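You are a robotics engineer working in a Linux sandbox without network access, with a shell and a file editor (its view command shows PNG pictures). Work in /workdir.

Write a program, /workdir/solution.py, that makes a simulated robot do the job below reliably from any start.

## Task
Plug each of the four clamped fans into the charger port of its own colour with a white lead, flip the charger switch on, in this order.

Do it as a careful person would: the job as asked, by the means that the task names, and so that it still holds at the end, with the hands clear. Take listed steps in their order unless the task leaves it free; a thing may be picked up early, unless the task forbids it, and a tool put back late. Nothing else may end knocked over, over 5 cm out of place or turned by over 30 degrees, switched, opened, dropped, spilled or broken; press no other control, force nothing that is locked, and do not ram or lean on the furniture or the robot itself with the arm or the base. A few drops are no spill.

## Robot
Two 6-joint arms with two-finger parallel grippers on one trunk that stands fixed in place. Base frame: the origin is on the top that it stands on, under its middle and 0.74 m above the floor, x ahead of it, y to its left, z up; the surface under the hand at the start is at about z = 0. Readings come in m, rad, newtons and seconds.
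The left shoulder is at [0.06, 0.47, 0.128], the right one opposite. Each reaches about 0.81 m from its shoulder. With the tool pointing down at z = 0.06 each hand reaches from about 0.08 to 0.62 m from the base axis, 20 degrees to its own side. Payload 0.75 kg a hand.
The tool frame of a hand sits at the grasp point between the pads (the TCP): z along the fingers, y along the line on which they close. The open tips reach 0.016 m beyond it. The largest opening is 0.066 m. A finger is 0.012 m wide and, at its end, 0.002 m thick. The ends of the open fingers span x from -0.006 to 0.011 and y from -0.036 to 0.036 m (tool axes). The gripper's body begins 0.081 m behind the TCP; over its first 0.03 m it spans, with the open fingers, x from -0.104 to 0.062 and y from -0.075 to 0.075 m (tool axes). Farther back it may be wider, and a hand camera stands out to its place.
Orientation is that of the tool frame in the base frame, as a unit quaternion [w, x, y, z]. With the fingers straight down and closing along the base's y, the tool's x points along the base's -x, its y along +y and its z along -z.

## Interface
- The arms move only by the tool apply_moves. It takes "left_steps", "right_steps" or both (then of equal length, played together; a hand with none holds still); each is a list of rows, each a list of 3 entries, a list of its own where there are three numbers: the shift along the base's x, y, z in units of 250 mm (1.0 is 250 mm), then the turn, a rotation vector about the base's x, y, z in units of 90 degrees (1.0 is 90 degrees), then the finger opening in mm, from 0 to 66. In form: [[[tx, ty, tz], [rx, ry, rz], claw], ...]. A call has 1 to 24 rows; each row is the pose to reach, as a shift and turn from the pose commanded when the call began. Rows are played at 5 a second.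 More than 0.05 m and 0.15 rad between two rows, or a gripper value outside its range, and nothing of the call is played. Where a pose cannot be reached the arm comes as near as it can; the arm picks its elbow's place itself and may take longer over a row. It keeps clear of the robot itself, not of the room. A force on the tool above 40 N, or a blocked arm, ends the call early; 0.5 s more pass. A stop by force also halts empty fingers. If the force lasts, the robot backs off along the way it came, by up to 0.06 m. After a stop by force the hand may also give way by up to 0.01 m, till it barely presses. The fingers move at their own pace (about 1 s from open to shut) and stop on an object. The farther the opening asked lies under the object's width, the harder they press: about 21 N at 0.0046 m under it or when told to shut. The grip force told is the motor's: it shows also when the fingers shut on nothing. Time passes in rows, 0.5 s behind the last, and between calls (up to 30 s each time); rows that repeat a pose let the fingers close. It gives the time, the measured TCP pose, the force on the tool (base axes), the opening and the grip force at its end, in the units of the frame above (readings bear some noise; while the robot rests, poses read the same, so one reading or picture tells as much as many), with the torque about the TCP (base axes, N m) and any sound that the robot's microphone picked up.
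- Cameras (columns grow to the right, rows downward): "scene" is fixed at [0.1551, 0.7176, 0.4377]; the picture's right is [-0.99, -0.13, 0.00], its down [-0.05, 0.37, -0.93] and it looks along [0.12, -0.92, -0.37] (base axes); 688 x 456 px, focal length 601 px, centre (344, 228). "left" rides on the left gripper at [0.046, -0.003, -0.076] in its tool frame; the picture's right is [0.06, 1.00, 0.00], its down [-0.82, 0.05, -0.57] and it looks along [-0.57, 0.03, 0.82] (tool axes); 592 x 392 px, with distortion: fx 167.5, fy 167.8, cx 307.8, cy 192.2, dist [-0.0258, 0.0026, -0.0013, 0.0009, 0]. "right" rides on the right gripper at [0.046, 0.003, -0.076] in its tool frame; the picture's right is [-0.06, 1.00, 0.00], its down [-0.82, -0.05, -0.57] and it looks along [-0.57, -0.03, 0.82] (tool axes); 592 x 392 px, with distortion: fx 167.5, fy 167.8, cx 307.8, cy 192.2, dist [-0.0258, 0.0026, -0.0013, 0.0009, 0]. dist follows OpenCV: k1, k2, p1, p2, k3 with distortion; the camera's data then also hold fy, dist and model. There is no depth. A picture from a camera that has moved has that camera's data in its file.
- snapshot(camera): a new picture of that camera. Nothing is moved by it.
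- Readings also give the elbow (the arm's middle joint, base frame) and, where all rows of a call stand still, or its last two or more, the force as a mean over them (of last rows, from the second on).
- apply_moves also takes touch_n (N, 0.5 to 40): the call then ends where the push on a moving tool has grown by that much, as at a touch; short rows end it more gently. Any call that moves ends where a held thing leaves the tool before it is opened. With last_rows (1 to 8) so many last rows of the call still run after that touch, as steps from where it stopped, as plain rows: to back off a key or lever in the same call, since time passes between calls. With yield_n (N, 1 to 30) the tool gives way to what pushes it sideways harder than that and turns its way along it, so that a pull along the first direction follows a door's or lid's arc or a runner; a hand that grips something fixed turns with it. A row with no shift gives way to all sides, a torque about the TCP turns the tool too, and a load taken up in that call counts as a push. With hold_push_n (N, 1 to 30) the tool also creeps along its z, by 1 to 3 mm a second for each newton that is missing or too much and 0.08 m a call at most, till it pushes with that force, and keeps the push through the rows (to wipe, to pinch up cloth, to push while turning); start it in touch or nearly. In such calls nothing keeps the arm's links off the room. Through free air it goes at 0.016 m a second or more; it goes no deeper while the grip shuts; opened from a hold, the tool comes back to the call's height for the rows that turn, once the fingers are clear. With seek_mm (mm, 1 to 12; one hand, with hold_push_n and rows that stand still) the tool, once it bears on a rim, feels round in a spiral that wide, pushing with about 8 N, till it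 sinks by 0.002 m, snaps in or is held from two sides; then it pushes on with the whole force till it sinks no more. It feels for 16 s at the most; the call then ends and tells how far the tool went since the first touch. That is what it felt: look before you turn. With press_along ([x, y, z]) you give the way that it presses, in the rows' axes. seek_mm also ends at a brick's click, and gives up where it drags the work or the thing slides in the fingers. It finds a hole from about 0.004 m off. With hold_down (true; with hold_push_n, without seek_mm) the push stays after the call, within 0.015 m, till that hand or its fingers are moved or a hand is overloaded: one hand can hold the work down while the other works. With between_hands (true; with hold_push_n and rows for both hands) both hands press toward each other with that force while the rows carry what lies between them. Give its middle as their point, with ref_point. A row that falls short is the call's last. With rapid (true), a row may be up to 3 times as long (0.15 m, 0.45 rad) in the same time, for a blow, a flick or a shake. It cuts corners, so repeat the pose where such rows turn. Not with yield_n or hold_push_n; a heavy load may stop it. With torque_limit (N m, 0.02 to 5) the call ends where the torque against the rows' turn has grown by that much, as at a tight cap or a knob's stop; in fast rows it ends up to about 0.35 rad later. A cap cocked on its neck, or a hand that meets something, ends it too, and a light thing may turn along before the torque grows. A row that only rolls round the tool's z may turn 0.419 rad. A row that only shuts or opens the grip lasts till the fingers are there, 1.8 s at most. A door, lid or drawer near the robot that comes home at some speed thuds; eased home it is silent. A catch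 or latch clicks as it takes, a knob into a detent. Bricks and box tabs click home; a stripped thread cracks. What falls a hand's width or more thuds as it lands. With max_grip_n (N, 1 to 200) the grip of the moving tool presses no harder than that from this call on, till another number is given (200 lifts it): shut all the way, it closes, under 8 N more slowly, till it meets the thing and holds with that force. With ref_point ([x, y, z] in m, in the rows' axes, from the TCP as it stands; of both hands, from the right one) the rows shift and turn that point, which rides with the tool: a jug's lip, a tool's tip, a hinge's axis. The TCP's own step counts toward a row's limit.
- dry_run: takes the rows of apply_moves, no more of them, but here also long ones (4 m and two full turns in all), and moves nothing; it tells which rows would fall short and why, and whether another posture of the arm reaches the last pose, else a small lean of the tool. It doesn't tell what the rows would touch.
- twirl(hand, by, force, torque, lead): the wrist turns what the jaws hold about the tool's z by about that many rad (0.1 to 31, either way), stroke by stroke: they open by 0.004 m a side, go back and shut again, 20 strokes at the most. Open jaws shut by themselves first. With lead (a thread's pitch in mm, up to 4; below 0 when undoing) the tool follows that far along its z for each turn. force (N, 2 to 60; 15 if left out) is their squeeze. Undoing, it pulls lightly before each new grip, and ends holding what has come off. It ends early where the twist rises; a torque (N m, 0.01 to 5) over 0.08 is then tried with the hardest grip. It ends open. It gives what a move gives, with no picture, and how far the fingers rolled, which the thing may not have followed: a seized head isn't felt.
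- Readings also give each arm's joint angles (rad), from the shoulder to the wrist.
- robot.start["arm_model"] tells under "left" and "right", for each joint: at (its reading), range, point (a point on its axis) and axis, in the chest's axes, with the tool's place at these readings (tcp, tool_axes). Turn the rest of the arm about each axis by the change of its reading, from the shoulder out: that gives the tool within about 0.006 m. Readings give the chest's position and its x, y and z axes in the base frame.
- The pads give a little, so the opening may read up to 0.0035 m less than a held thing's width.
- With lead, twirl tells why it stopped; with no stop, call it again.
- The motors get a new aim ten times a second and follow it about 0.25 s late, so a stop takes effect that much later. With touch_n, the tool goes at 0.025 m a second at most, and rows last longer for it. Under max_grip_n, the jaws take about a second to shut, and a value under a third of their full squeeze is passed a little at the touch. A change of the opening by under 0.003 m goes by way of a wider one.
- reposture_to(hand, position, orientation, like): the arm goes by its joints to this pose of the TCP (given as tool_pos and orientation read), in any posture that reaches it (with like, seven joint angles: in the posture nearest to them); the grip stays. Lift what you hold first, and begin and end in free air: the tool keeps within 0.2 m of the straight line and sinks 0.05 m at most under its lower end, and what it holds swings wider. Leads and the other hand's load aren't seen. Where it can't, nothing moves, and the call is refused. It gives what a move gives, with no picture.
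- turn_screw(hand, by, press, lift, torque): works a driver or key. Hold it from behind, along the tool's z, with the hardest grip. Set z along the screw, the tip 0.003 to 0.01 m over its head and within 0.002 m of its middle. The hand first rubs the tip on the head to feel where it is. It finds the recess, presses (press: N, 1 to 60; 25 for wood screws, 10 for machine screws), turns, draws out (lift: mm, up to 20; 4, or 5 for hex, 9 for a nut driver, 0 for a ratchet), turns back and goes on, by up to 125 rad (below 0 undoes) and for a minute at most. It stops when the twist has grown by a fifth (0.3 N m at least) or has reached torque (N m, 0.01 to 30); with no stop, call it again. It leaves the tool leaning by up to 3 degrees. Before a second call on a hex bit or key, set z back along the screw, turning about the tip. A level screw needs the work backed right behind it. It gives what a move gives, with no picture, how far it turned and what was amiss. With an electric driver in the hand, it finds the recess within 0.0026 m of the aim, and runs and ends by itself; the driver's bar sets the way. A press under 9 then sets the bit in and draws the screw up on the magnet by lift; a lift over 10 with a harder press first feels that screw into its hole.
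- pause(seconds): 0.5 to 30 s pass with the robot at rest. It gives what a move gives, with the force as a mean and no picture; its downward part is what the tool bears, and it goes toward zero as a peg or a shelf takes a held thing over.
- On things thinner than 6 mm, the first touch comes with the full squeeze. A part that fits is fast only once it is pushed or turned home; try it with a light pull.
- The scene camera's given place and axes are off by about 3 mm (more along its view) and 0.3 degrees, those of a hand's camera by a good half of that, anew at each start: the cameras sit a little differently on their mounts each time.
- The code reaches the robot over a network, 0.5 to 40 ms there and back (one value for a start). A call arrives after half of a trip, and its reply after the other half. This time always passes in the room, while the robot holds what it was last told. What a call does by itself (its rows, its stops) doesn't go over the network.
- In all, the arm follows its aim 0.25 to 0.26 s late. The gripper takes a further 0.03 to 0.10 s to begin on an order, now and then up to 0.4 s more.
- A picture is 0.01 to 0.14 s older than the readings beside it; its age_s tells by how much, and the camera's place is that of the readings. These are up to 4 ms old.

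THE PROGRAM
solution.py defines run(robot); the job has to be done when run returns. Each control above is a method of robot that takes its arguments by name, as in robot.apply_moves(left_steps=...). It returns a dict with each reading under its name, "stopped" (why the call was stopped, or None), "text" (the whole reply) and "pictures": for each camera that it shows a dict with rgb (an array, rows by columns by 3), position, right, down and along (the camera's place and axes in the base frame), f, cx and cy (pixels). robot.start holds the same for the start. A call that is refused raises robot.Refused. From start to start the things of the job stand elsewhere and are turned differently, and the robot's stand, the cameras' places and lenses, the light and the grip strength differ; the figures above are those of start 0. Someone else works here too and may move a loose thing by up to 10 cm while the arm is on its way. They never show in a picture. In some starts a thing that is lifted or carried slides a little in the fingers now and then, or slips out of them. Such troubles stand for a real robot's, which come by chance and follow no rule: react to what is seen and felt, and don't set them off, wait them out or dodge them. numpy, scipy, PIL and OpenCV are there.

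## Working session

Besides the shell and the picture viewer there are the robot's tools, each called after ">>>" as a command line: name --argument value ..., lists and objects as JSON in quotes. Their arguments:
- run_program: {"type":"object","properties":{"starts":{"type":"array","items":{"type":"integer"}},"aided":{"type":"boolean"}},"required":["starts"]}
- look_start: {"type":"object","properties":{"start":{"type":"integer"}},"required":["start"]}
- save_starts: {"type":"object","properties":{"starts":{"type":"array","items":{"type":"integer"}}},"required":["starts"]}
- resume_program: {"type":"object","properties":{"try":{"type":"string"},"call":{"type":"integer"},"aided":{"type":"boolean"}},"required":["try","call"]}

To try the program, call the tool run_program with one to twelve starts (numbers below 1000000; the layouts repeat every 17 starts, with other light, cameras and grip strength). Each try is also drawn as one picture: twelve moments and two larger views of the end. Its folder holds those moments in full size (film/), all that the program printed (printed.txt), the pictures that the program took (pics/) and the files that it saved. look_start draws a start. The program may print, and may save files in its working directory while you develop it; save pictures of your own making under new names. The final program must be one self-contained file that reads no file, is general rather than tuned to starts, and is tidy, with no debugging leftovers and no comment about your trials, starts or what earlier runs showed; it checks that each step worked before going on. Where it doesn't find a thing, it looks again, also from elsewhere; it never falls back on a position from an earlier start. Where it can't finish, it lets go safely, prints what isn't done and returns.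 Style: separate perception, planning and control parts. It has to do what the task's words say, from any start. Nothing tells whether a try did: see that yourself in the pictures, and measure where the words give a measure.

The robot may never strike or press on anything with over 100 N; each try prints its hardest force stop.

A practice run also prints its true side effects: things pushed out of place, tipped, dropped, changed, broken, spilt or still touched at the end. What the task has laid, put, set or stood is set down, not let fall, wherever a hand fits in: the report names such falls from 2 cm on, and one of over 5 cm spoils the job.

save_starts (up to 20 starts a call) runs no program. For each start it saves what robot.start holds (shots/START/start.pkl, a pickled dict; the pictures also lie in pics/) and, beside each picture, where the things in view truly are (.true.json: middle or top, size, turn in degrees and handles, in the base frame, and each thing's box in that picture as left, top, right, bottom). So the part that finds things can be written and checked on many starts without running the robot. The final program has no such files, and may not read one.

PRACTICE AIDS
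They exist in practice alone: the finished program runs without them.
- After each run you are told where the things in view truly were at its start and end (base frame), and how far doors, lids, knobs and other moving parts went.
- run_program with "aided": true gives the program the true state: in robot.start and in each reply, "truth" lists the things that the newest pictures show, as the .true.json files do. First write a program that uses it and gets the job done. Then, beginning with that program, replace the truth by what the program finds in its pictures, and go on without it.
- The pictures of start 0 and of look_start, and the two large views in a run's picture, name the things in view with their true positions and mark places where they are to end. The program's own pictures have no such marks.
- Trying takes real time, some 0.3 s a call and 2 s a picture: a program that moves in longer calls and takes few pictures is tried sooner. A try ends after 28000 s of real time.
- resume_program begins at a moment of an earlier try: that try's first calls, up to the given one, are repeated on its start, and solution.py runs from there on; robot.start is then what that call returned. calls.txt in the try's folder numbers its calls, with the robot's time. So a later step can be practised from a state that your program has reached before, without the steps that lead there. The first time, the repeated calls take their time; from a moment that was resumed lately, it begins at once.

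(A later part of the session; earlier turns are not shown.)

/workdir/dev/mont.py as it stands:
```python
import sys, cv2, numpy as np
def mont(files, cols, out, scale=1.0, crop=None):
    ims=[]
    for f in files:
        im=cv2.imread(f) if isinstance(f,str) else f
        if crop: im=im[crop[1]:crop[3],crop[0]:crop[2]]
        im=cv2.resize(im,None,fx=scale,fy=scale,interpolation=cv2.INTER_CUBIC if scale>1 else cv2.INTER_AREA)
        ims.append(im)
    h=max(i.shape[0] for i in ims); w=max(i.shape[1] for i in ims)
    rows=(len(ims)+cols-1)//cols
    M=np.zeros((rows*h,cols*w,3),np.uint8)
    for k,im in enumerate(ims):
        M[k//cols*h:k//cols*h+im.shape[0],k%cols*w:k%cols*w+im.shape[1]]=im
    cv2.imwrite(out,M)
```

View /workdir/view/a.png

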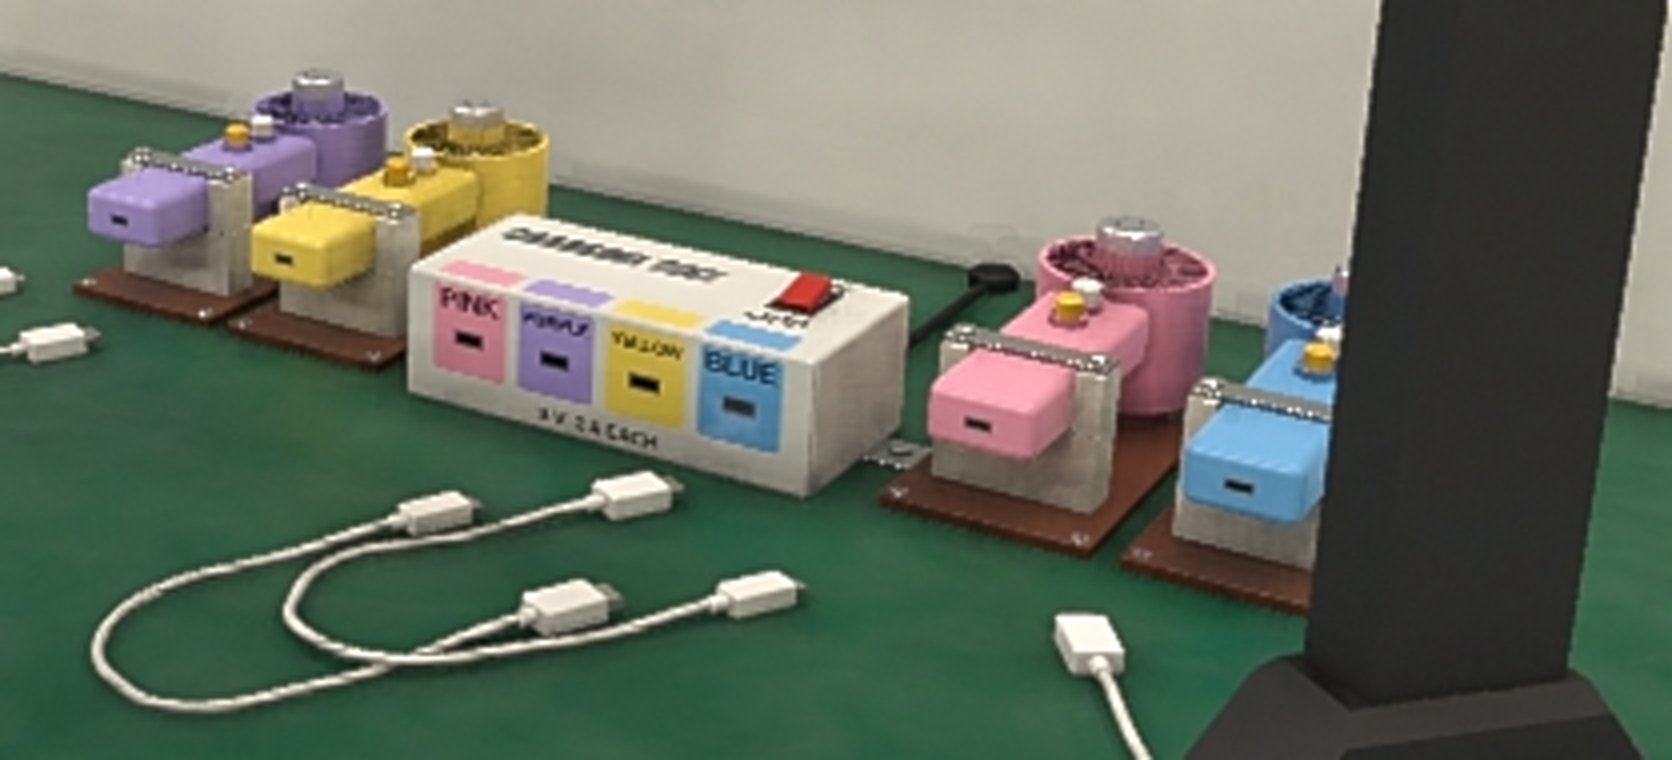

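View /workdir/view/b.png

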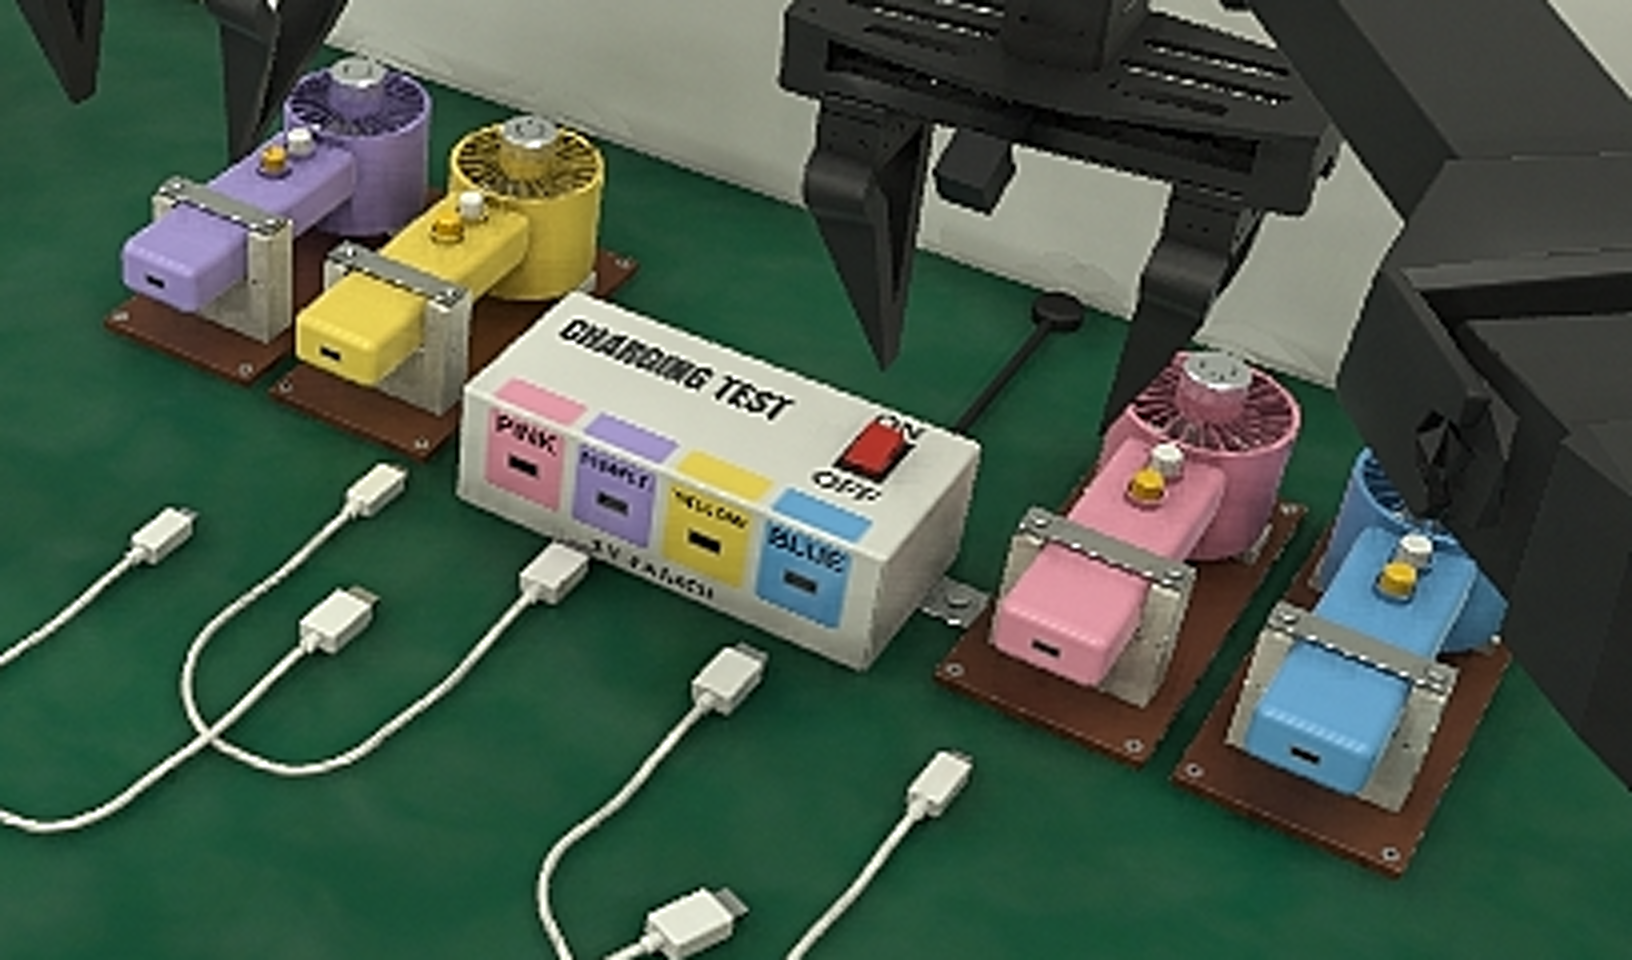

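```bash
cd /workdir; cat > solution.py <<'E'
import numpy as np, pickle, time, os
from scipy.spatial.transform import Rotation as Rot

def qR(q): return Rot.from_quat([q[1],q[2],q[3],q[0]]).as_matrix()
DOWN=np.diag([-1.,1,-1])
def tool(yaw=0,tilt=0):
    return Rot.from_euler('z',yaw,degrees=True).as_matrix()@Rot.from_euler('y',-tilt,degrees=True).as_matrix()@DOWN
LOG=[]
class Arm:
    def __init__(s,robot,side):
        s.r=robot; s.side=side
        s.p=np.array(robot.start[side+'_tool_pos']); s.R=qR(robot.start[side+'_orientation']); s.g=66
    def go(s,p=None,R=None,g=None,step=0.04,hold=1,**kw):
        p=s.p if p is None else np.array(p,float); R=s.R if R is None else R; g=s.g if g is None else g
        d=p-s.p; w=Rot.from_matrix(R@s.R.T).as_rotvec()
        n=int(max(1,np.ceil(np.linalg.norm(d)/step),np.ceil(np.linalg.norm(w)/0.13)))
        rows=[[list(d*k/n/0.25),list(w*k/n/(np.pi/2)),g] for k in list(range(1,n+1))+[n]*hold]
        t=time.time()
        o=s.r.apply_moves(**{s.side+'_steps':rows},**kw)
        s.p,s.R,s.g=p,R,g
        e=Rot.from_matrix(qR(o[s.side+'_orientation'])@R.T).as_rotvec(degrees=True)
        print(s.side,'cmd',p.round(4),'err',((np.array(o[s.side+'_tool_pos'])-p)*1000).round(1),e.round(2),'F',o[s.side+'_contact_force'],o['stopped'],list(o['pictures']),'w',o[s.side+'_width'],round(time.time()-t,2),o['time_s'])
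        s.o=o
        return o
    def snap(s,cam=None):
        t=time.time()
        o=s.r.snapshot(camera=cam or s.side)
        print('snap',len(LOG),list(o.keys()) if not LOG else '',round(time.time()-t,2))
        LOG.append((s.o,o))
        return o
def run(robot):
    print(os.getcwd(), os.listdir('.'))
    L=Arm(robot,'left'); R=Arm(robot,'right')
    o=R.go([0.25,-0.35,0.25],tool())
    print(o['text'])
    L.go([0.33,-0.09,0.15],tool()); o=L.snap(); print(o['text'])
    L.go([0.42,-0.09,0.07],tool()); L.snap()
    L.go([0.43,-0.09,0.05],tool(),g=17,hold=5); L.snap(); L.snap('scene')
    L.go([0.43,-0.09,0.05],tool(0,15)); L.snap(); L.snap('scene')
    L.go([0.43,-0.09,0.05],tool(0,30)); L.snap(); L.snap('scene')
    L.go([0.43,-0.09,0.05],tool(0,45)); L.snap(); L.snap('scene')
    L.go([0.40,0.05,0.06],tool(0,30)); L.snap()
    L.go([0.42,0.05,0.05],tool(0,15)); L.snap()
    L.go([0.34,0.098,0.06],tool(16,15),g=40); L.snap()
    L.go([0.34,0.098,0.15],tool(0,0),g=66); L.snap()
    pickle.dump(LOG,open('log.pkl','wb'))
E
```

```text
(no output)
```

>>> run_program --starts '[0]' --aided true

```text
start 0: the program ran to its end; ended at 17 s after 25 calls; force stops 0; side effects: none; picture: runs/002_start0/film.png
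truly, at the start (base frame, m): charging lead middle [0.244, 0.113, 0.002]; wide plug middle [0.351, 0.098, 0.005], turned -74.0 degrees; narrow plug middle [0.325, 0.184, 0.005], turned -74.0 degrees; charging lead middle [0.21, -0.088, 0.002]; wide plug middle [0.304, -0.143, 0.005], turned -96.0 degrees; narrow plug middle [0.312, -0.053, 0.005], turned -96.0 degrees; charging lead middle [0.313, -0.236, 0.002]; wide plug middle [0.384, -0.154, 0.005], turned -65.0 degrees; narrow plug middle [0.421, -0.236, 0.005], turned -65.0 degrees; charging lead middle [0.243, -0.387, 0.002]; wide plug middle [0.317, -0.307, 0.005], turned -67.0 degrees; narrow plug middle [0.35, -0.391, 0.005], turned -67.0 degrees; charger switch middle [0.503, -0.143, 0.064], turned to -0.0 degrees (shut 0.0, open 24.0); control board middle [0.263, 0.345, 0.032], turned -90.0 degrees; blue key middle [0.353, 0.35, 0.006], turned -90.0 degrees
truly, at the end (base frame, m): charging lead middle [0.244, 0.113, 0.002]; wide plug middle [0.351, 0.098, 0.005], turned -74.0 degrees; narrow plug middle [0.325, 0.184, 0.005], turned -74.0 degrees; charging lead middle [0.21, -0.088, 0.002]; wide plug middle [0.304, -0.143, 0.005], turned -96.0 degrees; narrow plug middle [0.312, -0.053, 0.005], turned -96.0 degrees; charging lead middle [0.313, -0.236, 0.002]; wide plug middle [0.384, -0.154, 0.005], turned -65.0 degrees; narrow plug middle [0.421, -0.236, 0.005], turned -65.0 degrees; charging lead middle [0.243, -0.387, 0.002]; wide plug middle [0.317, -0.307, 0.005], turned -67.0 degrees; narrow plug middle [0.35, -0.391, 0.005], turned -67.0 degrees; charger switch middle [0.503, -0.143, 0.064], turned to -0.0 degrees (shut 0.0, open 24.0); control board middle [0.263, 0.345, 0.032], turned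 -90.0 degrees; blue key middle [0.353, 0.35, 0.006], turned -90.0 degrees; orange key middle [0.353, 0.4, 0.006], turned -90.0 degrees
truly, parts that move: charger switch turns from 0 (shut) to 24 (open) degrees: -0 at the start, -0 to -0 on the way, -0 at the end
/workdir/runs/002_start0 ['.link', 'solution.py', 'printed.txt', 'pics']
right cmd [ 0.25 -0.35  0.25] err [0.5 0.5 1.5] [-0.11  0.46  0.  ] F [4.7, 3.8, 5.2] None [] w 0.0661 1.7 1.9
time_s: 1.9
left_tool_pos: [0.2896, 0.0157, 0.2341]
left_orientation: [-0.003, 0.0, 1.0, 0.005]
left_contact_force: [-0.3, -0.1, -0.1]
left_ft_torque: [0.08, 0.02, 0.05]
left_width: 0.0662
left_gripper_force: 0.0
left_joint angles: [1.103, 0.658, 0.0, 0.557, 0.002, 1.941, 1.101]
left_elbow: [0.1622, 0.2663, 0.328]
right_tool_pos: [0.2505, -0.3495, 0.2515]
right_orientation: [-0.004, 0.0, 1.0, -0.001]
right_contact_force: [4.7, 3.8, 5.2]
right_ft_torque: [-0.11, 0.14, -0.04]
right_width: 0.0661
right_gripper_force: 0.1
right_joint angles: [0.564, -0.435, 0.0, 1.918, 0.002, 1.665, 0.562]
right_elbow: [-0.0022, -0.509, 0.425]
right joints allow a turn about the tool's z of: [2.443, -3.491]
chest position: [0.0, 0.0, 0.1282]
chest axes: [[1.0, 0.0, 0.0], [0.0, 1.0, 0.0], [0.0, 0.0, 1.0]]
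left cmd [ 0.33 -0.09  0.15] err [-32.5  87.5  72.8] [0. 0. 0.] F [-2.5, 4.7, -1.2] None [] w 0.0662 0.55 2.7
snap 0 ['stopped', 'text', 'taken', 'truth', 'pictures'] 0.91
taken
left cmd [ 0.42 -0.09  0.07] err [-65.7  87.8  97.5] [0.   0.11 0.11] F [-2.6, 3.6, 0.5] None [] w 0.0662 0.83 3.9
snap 1  1.08
left cmd [ 0.43 -0.09  0.05] err [-66.2  87.4  74.9] [1.83 1.37 0.23] F [9.1, -13.4, 3.1] None [] w 0.0168 1.02 5.8
snap 2  0.85
snap 3  1.09
left cmd [ 0.43 -0.09  0.05] err [-64.3  88.7  75.9] [ 2.02  1.56 -0.43] F [8.4, -14.5, 2.3] None [] w 0.0168 0.86 7.3
snap 4  0.89
snap 5  1.08
left cmd [ 0.43 -0.09  0.05] err [-64.1  88.3  76.1] [ 2.09  1.4  -0.27] F [5.9, -12.8, -0.1] None [] w 0.0168 1.07 9.0
snap 6  0.92
snap 7  0.95
left cmd [ 0.43 -0.09  0.05] err [-64.1  88.6  77.5] [ 2.18  1.21 -0.46] F [4.3, -12.2, 0.4] None [] w 0.0168 0.93 10.6
snap 8  0.81
snap 9  0.92
left cmd [0.4  0.05 0.06] err [-64.7  87.6  89.3] [ 1.34  0.82 -0.12] F [3.4, -9.3, -0.2] None [] w 0.0168 1.06 12.5
snap 10  0.92
left cmd [0.42 0.05 0.05] err [-66.6  90.6 100.3] [-0.17  0.07 -0.48] F [-5.1, 6.9, -2.2] None [] w 0.0168 1.16 13.8
snap 11  1.04
left cmd [0.34  0.098 0.06 ] err [-63.7  87.   92.7] [ 0.7   0.24 -0.36] F [4.4, -7.2, -0.3] None [] w 0.0398 0.94 15.3
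snap 12  0.72
left cmd [0.34  0.098 0.15 ] err [-66.   90.3  98.4] [-0.34  0.11  0.23] F [-3.9, 4.0, -3.9] None [] w 0.066 0.72 16.7
snap 13  1.06
```

```bash
cd /workdir; ls -la runs/002_start0 runs/002_start0/pics | head -70; cat runs/002_start0/calls.txt | cut -c1-300; python3 -c "
import pickle
L=pickle.load(open('runs/002_start0/log.pkl','rb'))
print(L[0][0]['text']); print(L[1][0]['text'][-600:]); print(L[0][1]['truth'][:2])"
```

```text
runs/002_start0:
total 11816
drwxr-xr-x 4 agent agent     4096 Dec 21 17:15 .
drwxr-xr-x 3 agent agent     4096 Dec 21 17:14 ..
-rw-r--r-- 1 agent agent      485 Jan  1  1970 calls.txt
drwxr-xr-x 2 agent agent     4096 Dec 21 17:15 film
-rw-r--r-- 1 agent agent  1251191 Jan  1  1970 film.png
-rw-r--r-- 1 agent agent 10816863 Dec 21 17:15 log.pkl
drwxr-xr-x 2 agent agent     4096 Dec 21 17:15 pics
-rw-r--r-- 1 agent agent     2393 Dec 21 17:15 printed.txt
-rw-r--r-- 1 agent agent     2368 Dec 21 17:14 solution.py

runs/002_start0/pics:
total 5460
drwxr-xr-x 2 agent agent   4096 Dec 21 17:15 .
drwxr-xr-x 4 agent agent   4096 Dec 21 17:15 ..
-rw-r--r-- 1 agent agent    277 Jan  1  1970 000_left.json
-rw-r--r-- 1 agent agent 291104 Jan  1  1970 000_left.png
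-rw-r--r-- 1 agent agent    279 Jan  1  1970 000_right.json
-rw-r--r-- 1 agent agent 297091 Jan  1  1970 000_right.png
-rw-r--r-- 1 agent agent    199 Jan  1  1970 000_scene.json
-rw-r--r-- 1 agent agent 406038 Jan  1  1970 000_scene.png
-rw-r--r-- 1 agent agent    278 Jan  1  1970 003_left.json
-rw-r--r-- 1 agent agent 291360 Jan  1  1970 003_left.png
-rw-r--r-- 1 agent agent    277 Jan  1  1970 005_left.json
-rw-r--r-- 1 agent agent 284226 Jan  1  1970 005_left.png
-rw-r--r-- 1 agent agent    278 Jan  1  1970 008_left.json
-rw-r--r-- 1 agent agent 282510 Jan  1  1970 008_left.png
-rw-r--r-- 1 agent agent    199 Jan  1  1970 009_scene.json
-rw-r--r-- 1 agent agent 412201 Jan  1  1970 009_scene.png
-rw-r--r-- 1 agent agent    275 Jan  1  1970 011_left.json
-rw-r--r-- 1 agent agent 279654 Jan  1  1970 011_left.png
-rw-r--r-- 1 agent agent    199 Jan  1  1970 012_scene.json
-rw-r--r-- 1 agent agent 411804 Jan  1  1970 012_scene.png
-rw-r--r-- 1 agent agent    277 Jan  1  1970 014_left.json
-rw-r--r-- 1 agent agent 279220 Jan  1  1970 014_left.png
-rw-r--r-- 1 agent agent    199 Jan  1  1970 015_scene.json
-rw-r--r-- 1 agent agent 408207 Jan  1  1970 015_scene.png
-rw-r--r-- 1 agent agent    277 Jan  1  1970 017_left.json
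-rw-r--r-- 1 agent agent 276928 Jan  1  1970 017_left.png
-rw-r--r-- 1 agent agent    199 Jan  1  1970 018_scene.json
-rw-r--r-- 1 agent agent 406995 Jan  1  1970 018_scene.png
-rw-r--r-- 1 agent agent    278 Jan  1  1970 020_left.json
-rw-r--r-- 1 agent agent 282842 Jan  1  1970 020_left.png
-rw-r--r-- 1 agent agent    276 Jan  1  1970 022_left.json
-rw-r--r-- 1 agent agent 283717 Jan  1  1970 022_left.png
-rw-r--r-- 1 agent agent    276 Jan  1  1970 024_left.json
-rw-r--r-- 1 agent agent 286128 Jan  1  1970 024_left.png
-rw-r--r-- 1 agent agent    275 Jan  1  1970 027_left.json
-rw-r--r-- 1 agent agent 293090 Jan  1  1970 027_left.png
1 1.9 s apply_moves
2 2.7 s apply_moves
3 2.7 s snapshot
4 3.9 s apply_moves
5 3.9 s snapshot
6 5.8 s apply_moves
7 5.8 s snapshot
8 5.8 s snapshot
9 7.3 s apply_moves
10 7.4 s snapshot
11 7.4 s snapshot
12 9.0 s apply_moves
13 9.0 s snapshot
14 9.1 s snapshot
15 10.6 s apply_moves
16 10.7 s snapshot
17 10.7 s snapshot
18 12.5 s apply_moves
19 12.5 s snapshot
20 13.8 s apply_moves
21 13.9 s snapshot
22 15.3 s apply_moves
23 15.3 s snapshot
24 16.7 s apply_moves
25 16.7 s snapshot
time_s: 2.7
left_tool_pos: [0.2975, -0.0025, 0.2228]
left_orientation: [0.0, 0.0, 1.0, 0.0]
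left_contact_force: [-2.5, 4.7, -1.2]
left_ft_torque: [-0.15, -0.09, 0.02]
left_width: 0.0662
left_gripper_force: 0.0
left_joint angles: [1.105, 0.834, 0.0, 0.264, 0.0, 2.046, 1.105]
left_elbow: [0.1789, 0.2342, 0.2878]
left hand out of reach, approached as far as the arm can: row 1 (row 1: the arm is stretched; short by 0.008 m and 0.0 rad)
right_tool_pos: [0.2504, -0.3497, 0.2513]
right_orientation: [-0.004, 0.0, 1.0, -0.001]
right_contact_force: [5.5, 3.4, 2.9]
right_ft_torque: [-0.14, 0.14, 0.0]
right_width: 0.0661
right_gripper_force: 0.0
right_joint angles: [0.562, -0.435, 0.0, 1.92, 0.002, 1.665, 0.562]
right_elbow: [-0.0022, -0.509, 0.425]
left joints allow a turn about the tool's z of: [4.014, -1.92]
chest position: [0.0, 0.0, 0.1282]
chest axes: [[1.0, 0.0, 0.0], [0.0, 1.0, 0.0], [0.0, 0.0, 1.0]]
]
left hand out of reach, approached as far as the arm can: row 3 (row 3: the arm is stretched; short by 0.01 m and 0.0 rad)
right_tool_pos: [0.2503, -0.3498, 0.2511]
right_orientation: [-0.004, 0.0, 1.0, -0.001]
right_contact_force: [4.7, 3.9, 3.0]
right_ft_torque: [-0.09, 0.11, -0.02]
right_width: 0.0661
right_gripper_force: 0.0
right_joint angles: [0.562, -0.435, 0.0, 1.92, 0.002, 1.663, 0.562]
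right_elbow: [-0.0022, -0.509, 0.425]
left joints allow a turn about the tool's z of: [4.014, -1.92]
chest position: [0.0, 0.0, 0.1282]
chest axes: [[1.0, 0.0, 0.0], [0.0, 1.0, 0.0], [0.0, 0.0, 1.0]]
[{'name': 'charging lead', 'centre': [0.244, 0.113, 0.002], 'corners': [[0.189, 0.128, 0.002], [0.2, 0.07, 0.002], [0.333, 0.092, 0.005], [0.308, 0.179, 0.005]], 'top_z': 0.005}, {'name': 'wide plug', 'centre': [0.351, 0.098, 0.005], 'size': [0.017, 0.01, 0.042], 'yaw': -74.0, 'tilt': 90, 'foot_top_z': [0.0, 0.01]}]
```

View /workdir/runs/002_start0/film.png

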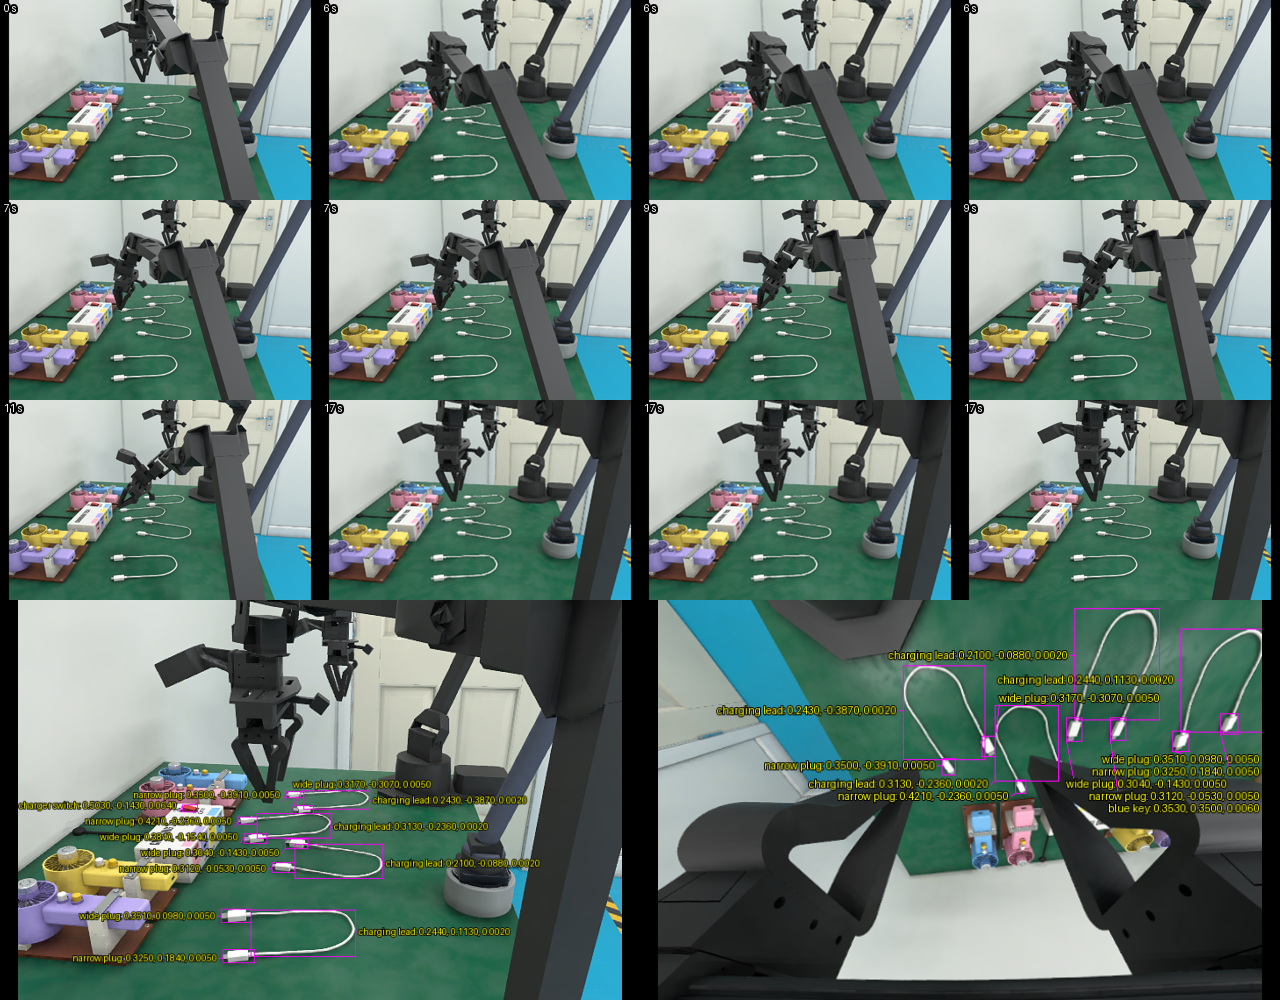

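```bash
cd /workdir; cat > dev/lib0.py <<'E'
import numpy as np, pickle, time, os
from scipy.spatial.transform import Rotation as Rot
np.set_printoptions(suppress=True,linewidth=200)
def qR(q): return Rot.from_quat([q[1],q[2],q[3],q[0]]).as_matrix()
DOWN=np.diag([-1.,1,-1])
def tool(yaw=0,tilt=0):
    return Rot.from_euler('z',yaw,degrees=True).as_matrix()@Rot.from_euler('y',-tilt,degrees=True).as_matrix()@DOWN
LOG=[]
class Arm:
    def __init__(s,robot,side):
        s.r=robot; s.side=side
        s.p=np.array(robot.start[side+'_tool_pos']); s.R=qR(robot.start[side+'_orientation']); s.g=66; s.o=robot.start
    def go(s,p=None,R=None,g=None,step=0.04,hold=1,quiet=False,**kw):
        p=s.p if p is None else np.array(p,float); R=s.R if R is None else R; g=s.g if g is None else g
        d=p-s.p; w=Rot.from_matrix(R@s.R.T).as_rotvec()
        n=int(max(1,np.ceil(np.linalg.norm(d)/step),np.ceil(np.linalg.norm(w)/0.13)))
        rows=[[list(d*k/n/0.25),list(w*k/n/(np.pi/2)),g] for k in list(range(1,n+1))+[n]*hold]
        o=s.r.apply_moves(**{s.side+'_steps':rows},**kw)
        s.p,s.R,s.g=p,R,g
        e=Rot.from_matrix(qR(o[s.side+'_orientation'])@R.T).as_rotvec(degrees=True)
        extra=[l for l in o['text'].split('\n') if not any(l.startswith(x) for x in ('time_s','left_','right_','chest','left joints','right joints'))]
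        if not quiet: print(s.side,'cmd',p.round(4),'err',((np.array(o[s.side+'_tool_pos'])-p)*1000).round(1),e.round(2),'F',o[s.side+'_contact_force'],o['stopped'],'w',o[s.side+'_width'],o[s.side+'_gripper_force'],o['time_s'],extra)
        s.o=o
        return o
    def rel(s,d,**kw): return s.go(s.p+np.array(d,float),**kw)
    def pos(s): return np.array(s.o[s.side+'_tool_pos'])
    def snap(s,cam=None,tag=''):
        o=s.r.snapshot(camera=cam or s.side)
        print('snap',len(LOG),cam or s.side,tag)
        LOG.append((dict(s.o),dict(o),cam or s.side,tag))
        return o
def save():
    for a,b,c,d in LOG: a.pop('pictures',None)
    pickle.dump(LOG,open('log.pkl','wb'))
E
cat > solution.py <<'E'
import sys; sys.path.insert(0,'/workdir/dev')
from lib0 import *
def run(robot):
    L=Arm(robot,'left'); R=Arm(robot,'right')
    L.go([0.25,0.3,0.23],tool())
    R.go([0.33,-0.12,0.15],tool(0,15)); R.snap()
    R.go([0.38,-0.10,0.10],tool(0,30)); R.snap()
    R.go([0.42,-0.10,0.06],tool(0,30)); R.snap()
    R.go([0.43,-0.11,0.05],tool(0,30),g=17,hold=5); R.snap(); R.snap('scene')
    R.go([0.43,-0.11,0.05],tool(0,15)); R.snap(); R.snap('scene')
    R.go([0.43,-0.11,0.05],tool(0,0)); R.snap(); R.snap('scene')
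    R.go([0.43,-0.11,0.05],tool(0,45)); R.snap(); R.snap('scene')
    R.go([0.42,-0.24,0.06],tool(0,30)); R.snap()
    R.go([0.42,-0.32,0.06],tool(0,30)); R.snap()
    R.go([0.384,-0.154,0.06],tool(25,30),g=40); R.snap()
    R.go([0.384,-0.154,0.03],tool(25,30),g=40); R.snap(); R.snap('scene')
    R.go([0.34,-0.2,0.15],tool(0,0),g=66); R.snap()
    save()
E
cat > dev/show.py <<'E'
import sys,pickle,cv2,numpy as np
sys.path.insert(0,'/workdir/dev')
from mont import mont
run=sys.argv[1]; idx=eval(sys.argv[2]); cols=int(sys.argv[3]); sc=float(sys.argv[4]); crop=eval(sys.argv[5]) if len(sys.argv)>5 else None
L=pickle.load(open(f'/workdir/runs/{run}/log.pkl','rb'))
ims=[]
for i in idx:
    p=list(L[i][1]['pictures'].values())[0]; im=p['rgb'][:,:,::-1].copy()
    if crop: im=im[crop[1]:crop[3],crop[0]:crop[2]].copy()
    im=cv2.resize(im,None,fx=sc,fy=sc,interpolation=cv2.INTER_CUBIC)
    cv2.putText(im,f'{i} {L[i][3]}',(5,18),0,0.6,(0,255,255),2)
    ims.append(im)
mont(ims,cols,'/workdir/view/a.png')
E
```

```text
(no output)
```

>>> run_program --starts '[0]'

```text
start 0: the program ran to its end; ended at 22 s after 30 calls; force stops 0; side effects: none; picture: runs/003_start0/film.png
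truly, at the start (base frame, m): charging lead middle [0.244, 0.113, 0.002]; wide plug middle [0.351, 0.098, 0.005], turned -74.0 degrees; narrow plug middle [0.325, 0.184, 0.005], turned -74.0 degrees; charging lead middle [0.21, -0.088, 0.002]; wide plug middle [0.304, -0.143, 0.005], turned -96.0 degrees; narrow plug middle [0.312, -0.053, 0.005], turned -96.0 degrees; charging lead middle [0.313, -0.236, 0.002]; wide plug middle [0.384, -0.154, 0.005], turned -65.0 degrees; narrow plug middle [0.421, -0.236, 0.005], turned -65.0 degrees; charging lead middle [0.243, -0.387, 0.002]; wide plug middle [0.317, -0.307, 0.005], turned -67.0 degrees; narrow plug middle [0.35, -0.391, 0.005], turned -67.0 degrees; charger switch middle [0.503, -0.143, 0.064], turned to -0.0 degrees (shut 0.0, open 24.0); control board middle [0.263, 0.345, 0.032], turned -90.0 degrees; blue key middle [0.353, 0.35, 0.006], turned -90.0 degrees
truly, at the end (base frame, m): charging lead middle [0.244, 0.113, 0.002]; wide plug middle [0.351, 0.098, 0.005], turned -74.0 degrees; narrow plug middle [0.325, 0.184, 0.005], turned -74.0 degrees; charging lead middle [0.21, -0.088, 0.002]; wide plug middle [0.304, -0.143, 0.005], turned -96.0 degrees; narrow plug middle [0.312, -0.053, 0.005], turned -96.0 degrees; charging lead middle [0.313, -0.236, 0.002]; wide plug middle [0.384, -0.154, 0.005], turned -65.0 degrees; narrow plug middle [0.421, -0.236, 0.005], turned -65.0 degrees; charging lead middle [0.243, -0.387, 0.002]; wide plug middle [0.317, -0.307, 0.005], turned -67.0 degrees; narrow plug middle [0.35, -0.391, 0.005], turned -67.0 degrees; charger switch middle [0.503, -0.143, 0.064], turned to -0.0 degrees (shut 0.0, open 24.0); control board middle [0.263, 0.345, 0.032], turned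 -90.0 degrees; blue key middle [0.353, 0.35, 0.006], turned -90.0 degrees; orange cell middle [0.263, 0.435, 0.014], turned -90.0 degrees
truly, parts that move: charger switch turns from 0 (shut) to 24 (open) degrees: -0 at the start, -0 to -0 on the way, -0 at the end
left cmd [0.25 0.3  0.23] err [ 0.3 -1.1  6. ] [-0.34  0.23  0.  ] F [4.8, -3.9, 2.4] None w 0.0662 0.0 2.4 []
right cmd [ 0.33 -0.12  0.15] err [-0.8 -2.5  5.4] [ 0.54 -0.29  0.3 ] F [1.7, 0.6, 2.3] None w 0.0661 0.0 4.1 []
snap 0 right 
right cmd [ 0.38 -0.1   0.1 ] err [-1.3 -3.1  3.7] [ 0.41 -0.16  0.23] F [1.5, 1.3, 3.4] None w 0.0661 0.0 5.5 []
snap 1 right 
right cmd [ 0.42 -0.1   0.06] err [-6.6 -5.6 -1.6] [-0.31  0.45  0.27] F [-4.4, -6.7, 0.8] None w 0.0661 0.0 6.7 []
snap 2 right 
right cmd [ 0.43 -0.11  0.05] err [-3.  -1.2  3.8] [ 0.44 -0.27  0.12] F [1.2, 1.9, 2.6] None w 0.0171 0.1 8.4 []
snap 3 right 
snap 4 scene 
right cmd [ 0.43 -0.11  0.05] err [-4.9 -3.  -1.1] [ 0.21 -0.06  0.14] F [-7.8, -7.1, -1.1] None w 0.0171 0.1 10.0 []
snap 5 right 
snap 6 scene 
right cmd [ 0.43 -0.11  0.05] err [-4.4 -4.  -0.7] [ 0.11 -0.23 -0.11] F [-7.8, -8.2, -0.5] None w 0.0171 0.0 11.5 []
snap 7 right 
snap 8 scene 
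right cmd [ 0.43 -0.11  0.05] err [ -2.3  -3.6 -13.8] [-1.3   0.8   0.45] F [5.6, 6.8, -3.2] None w 0.0171 0.0 13.8 []
snap 9 right 
snap 10 scene 
right cmd [ 0.42 -0.24  0.06] err [-3.1 -0.7 -9.4] [-0.64  0.93  0.18] F [4.9, 6.5, -2.2] None w 0.0171 0.1 15.5 []
snap 11 right 
right cmd [ 0.42 -0.32  0.06] err [-3.2 -1.6 -5.9] [-0.14  1.04  0.08] F [6.6, 5.1, -3.0] None w 0.0171 0.1 16.8 []
snap 12 right 
right cmd [ 0.384 -0.154  0.06 ] err [-2.8 -4.9 -0.2] [0.15 0.22 0.17] F [-4.2, -6.0, 0.1] None w 0.04 0.1 18.6 []
snap 13 right 
right cmd [ 0.384 -0.154  0.03 ] err [-0.1 -1.4  4.8] [ 0.66 -0.26  0.03] F [2.2, 1.1, 2.5] None w 0.04 0.0 19.6 []
snap 14 right 
snap 15 scene 
right cmd [ 0.34 -0.2   0.15] err [ -2.5  -2.1 -12.3] [-1.26  1.26  0.57] F [-0.8, 0.7, -4.5] None w 0.0658 0.0 21.7 []
snap 16 right
```

```bash
cd /workdir; python3 dev/show.py 003_start0 "[0,1,2,3,5,7,9,11,12,13,14,16]" 3 1.05; cp view/a.png view/b.png; python3 dev/show.py 003_start0 "[4,6,8,10,15]" 3 2 "(50,50,350,330)"
```

```text
(no output)
```

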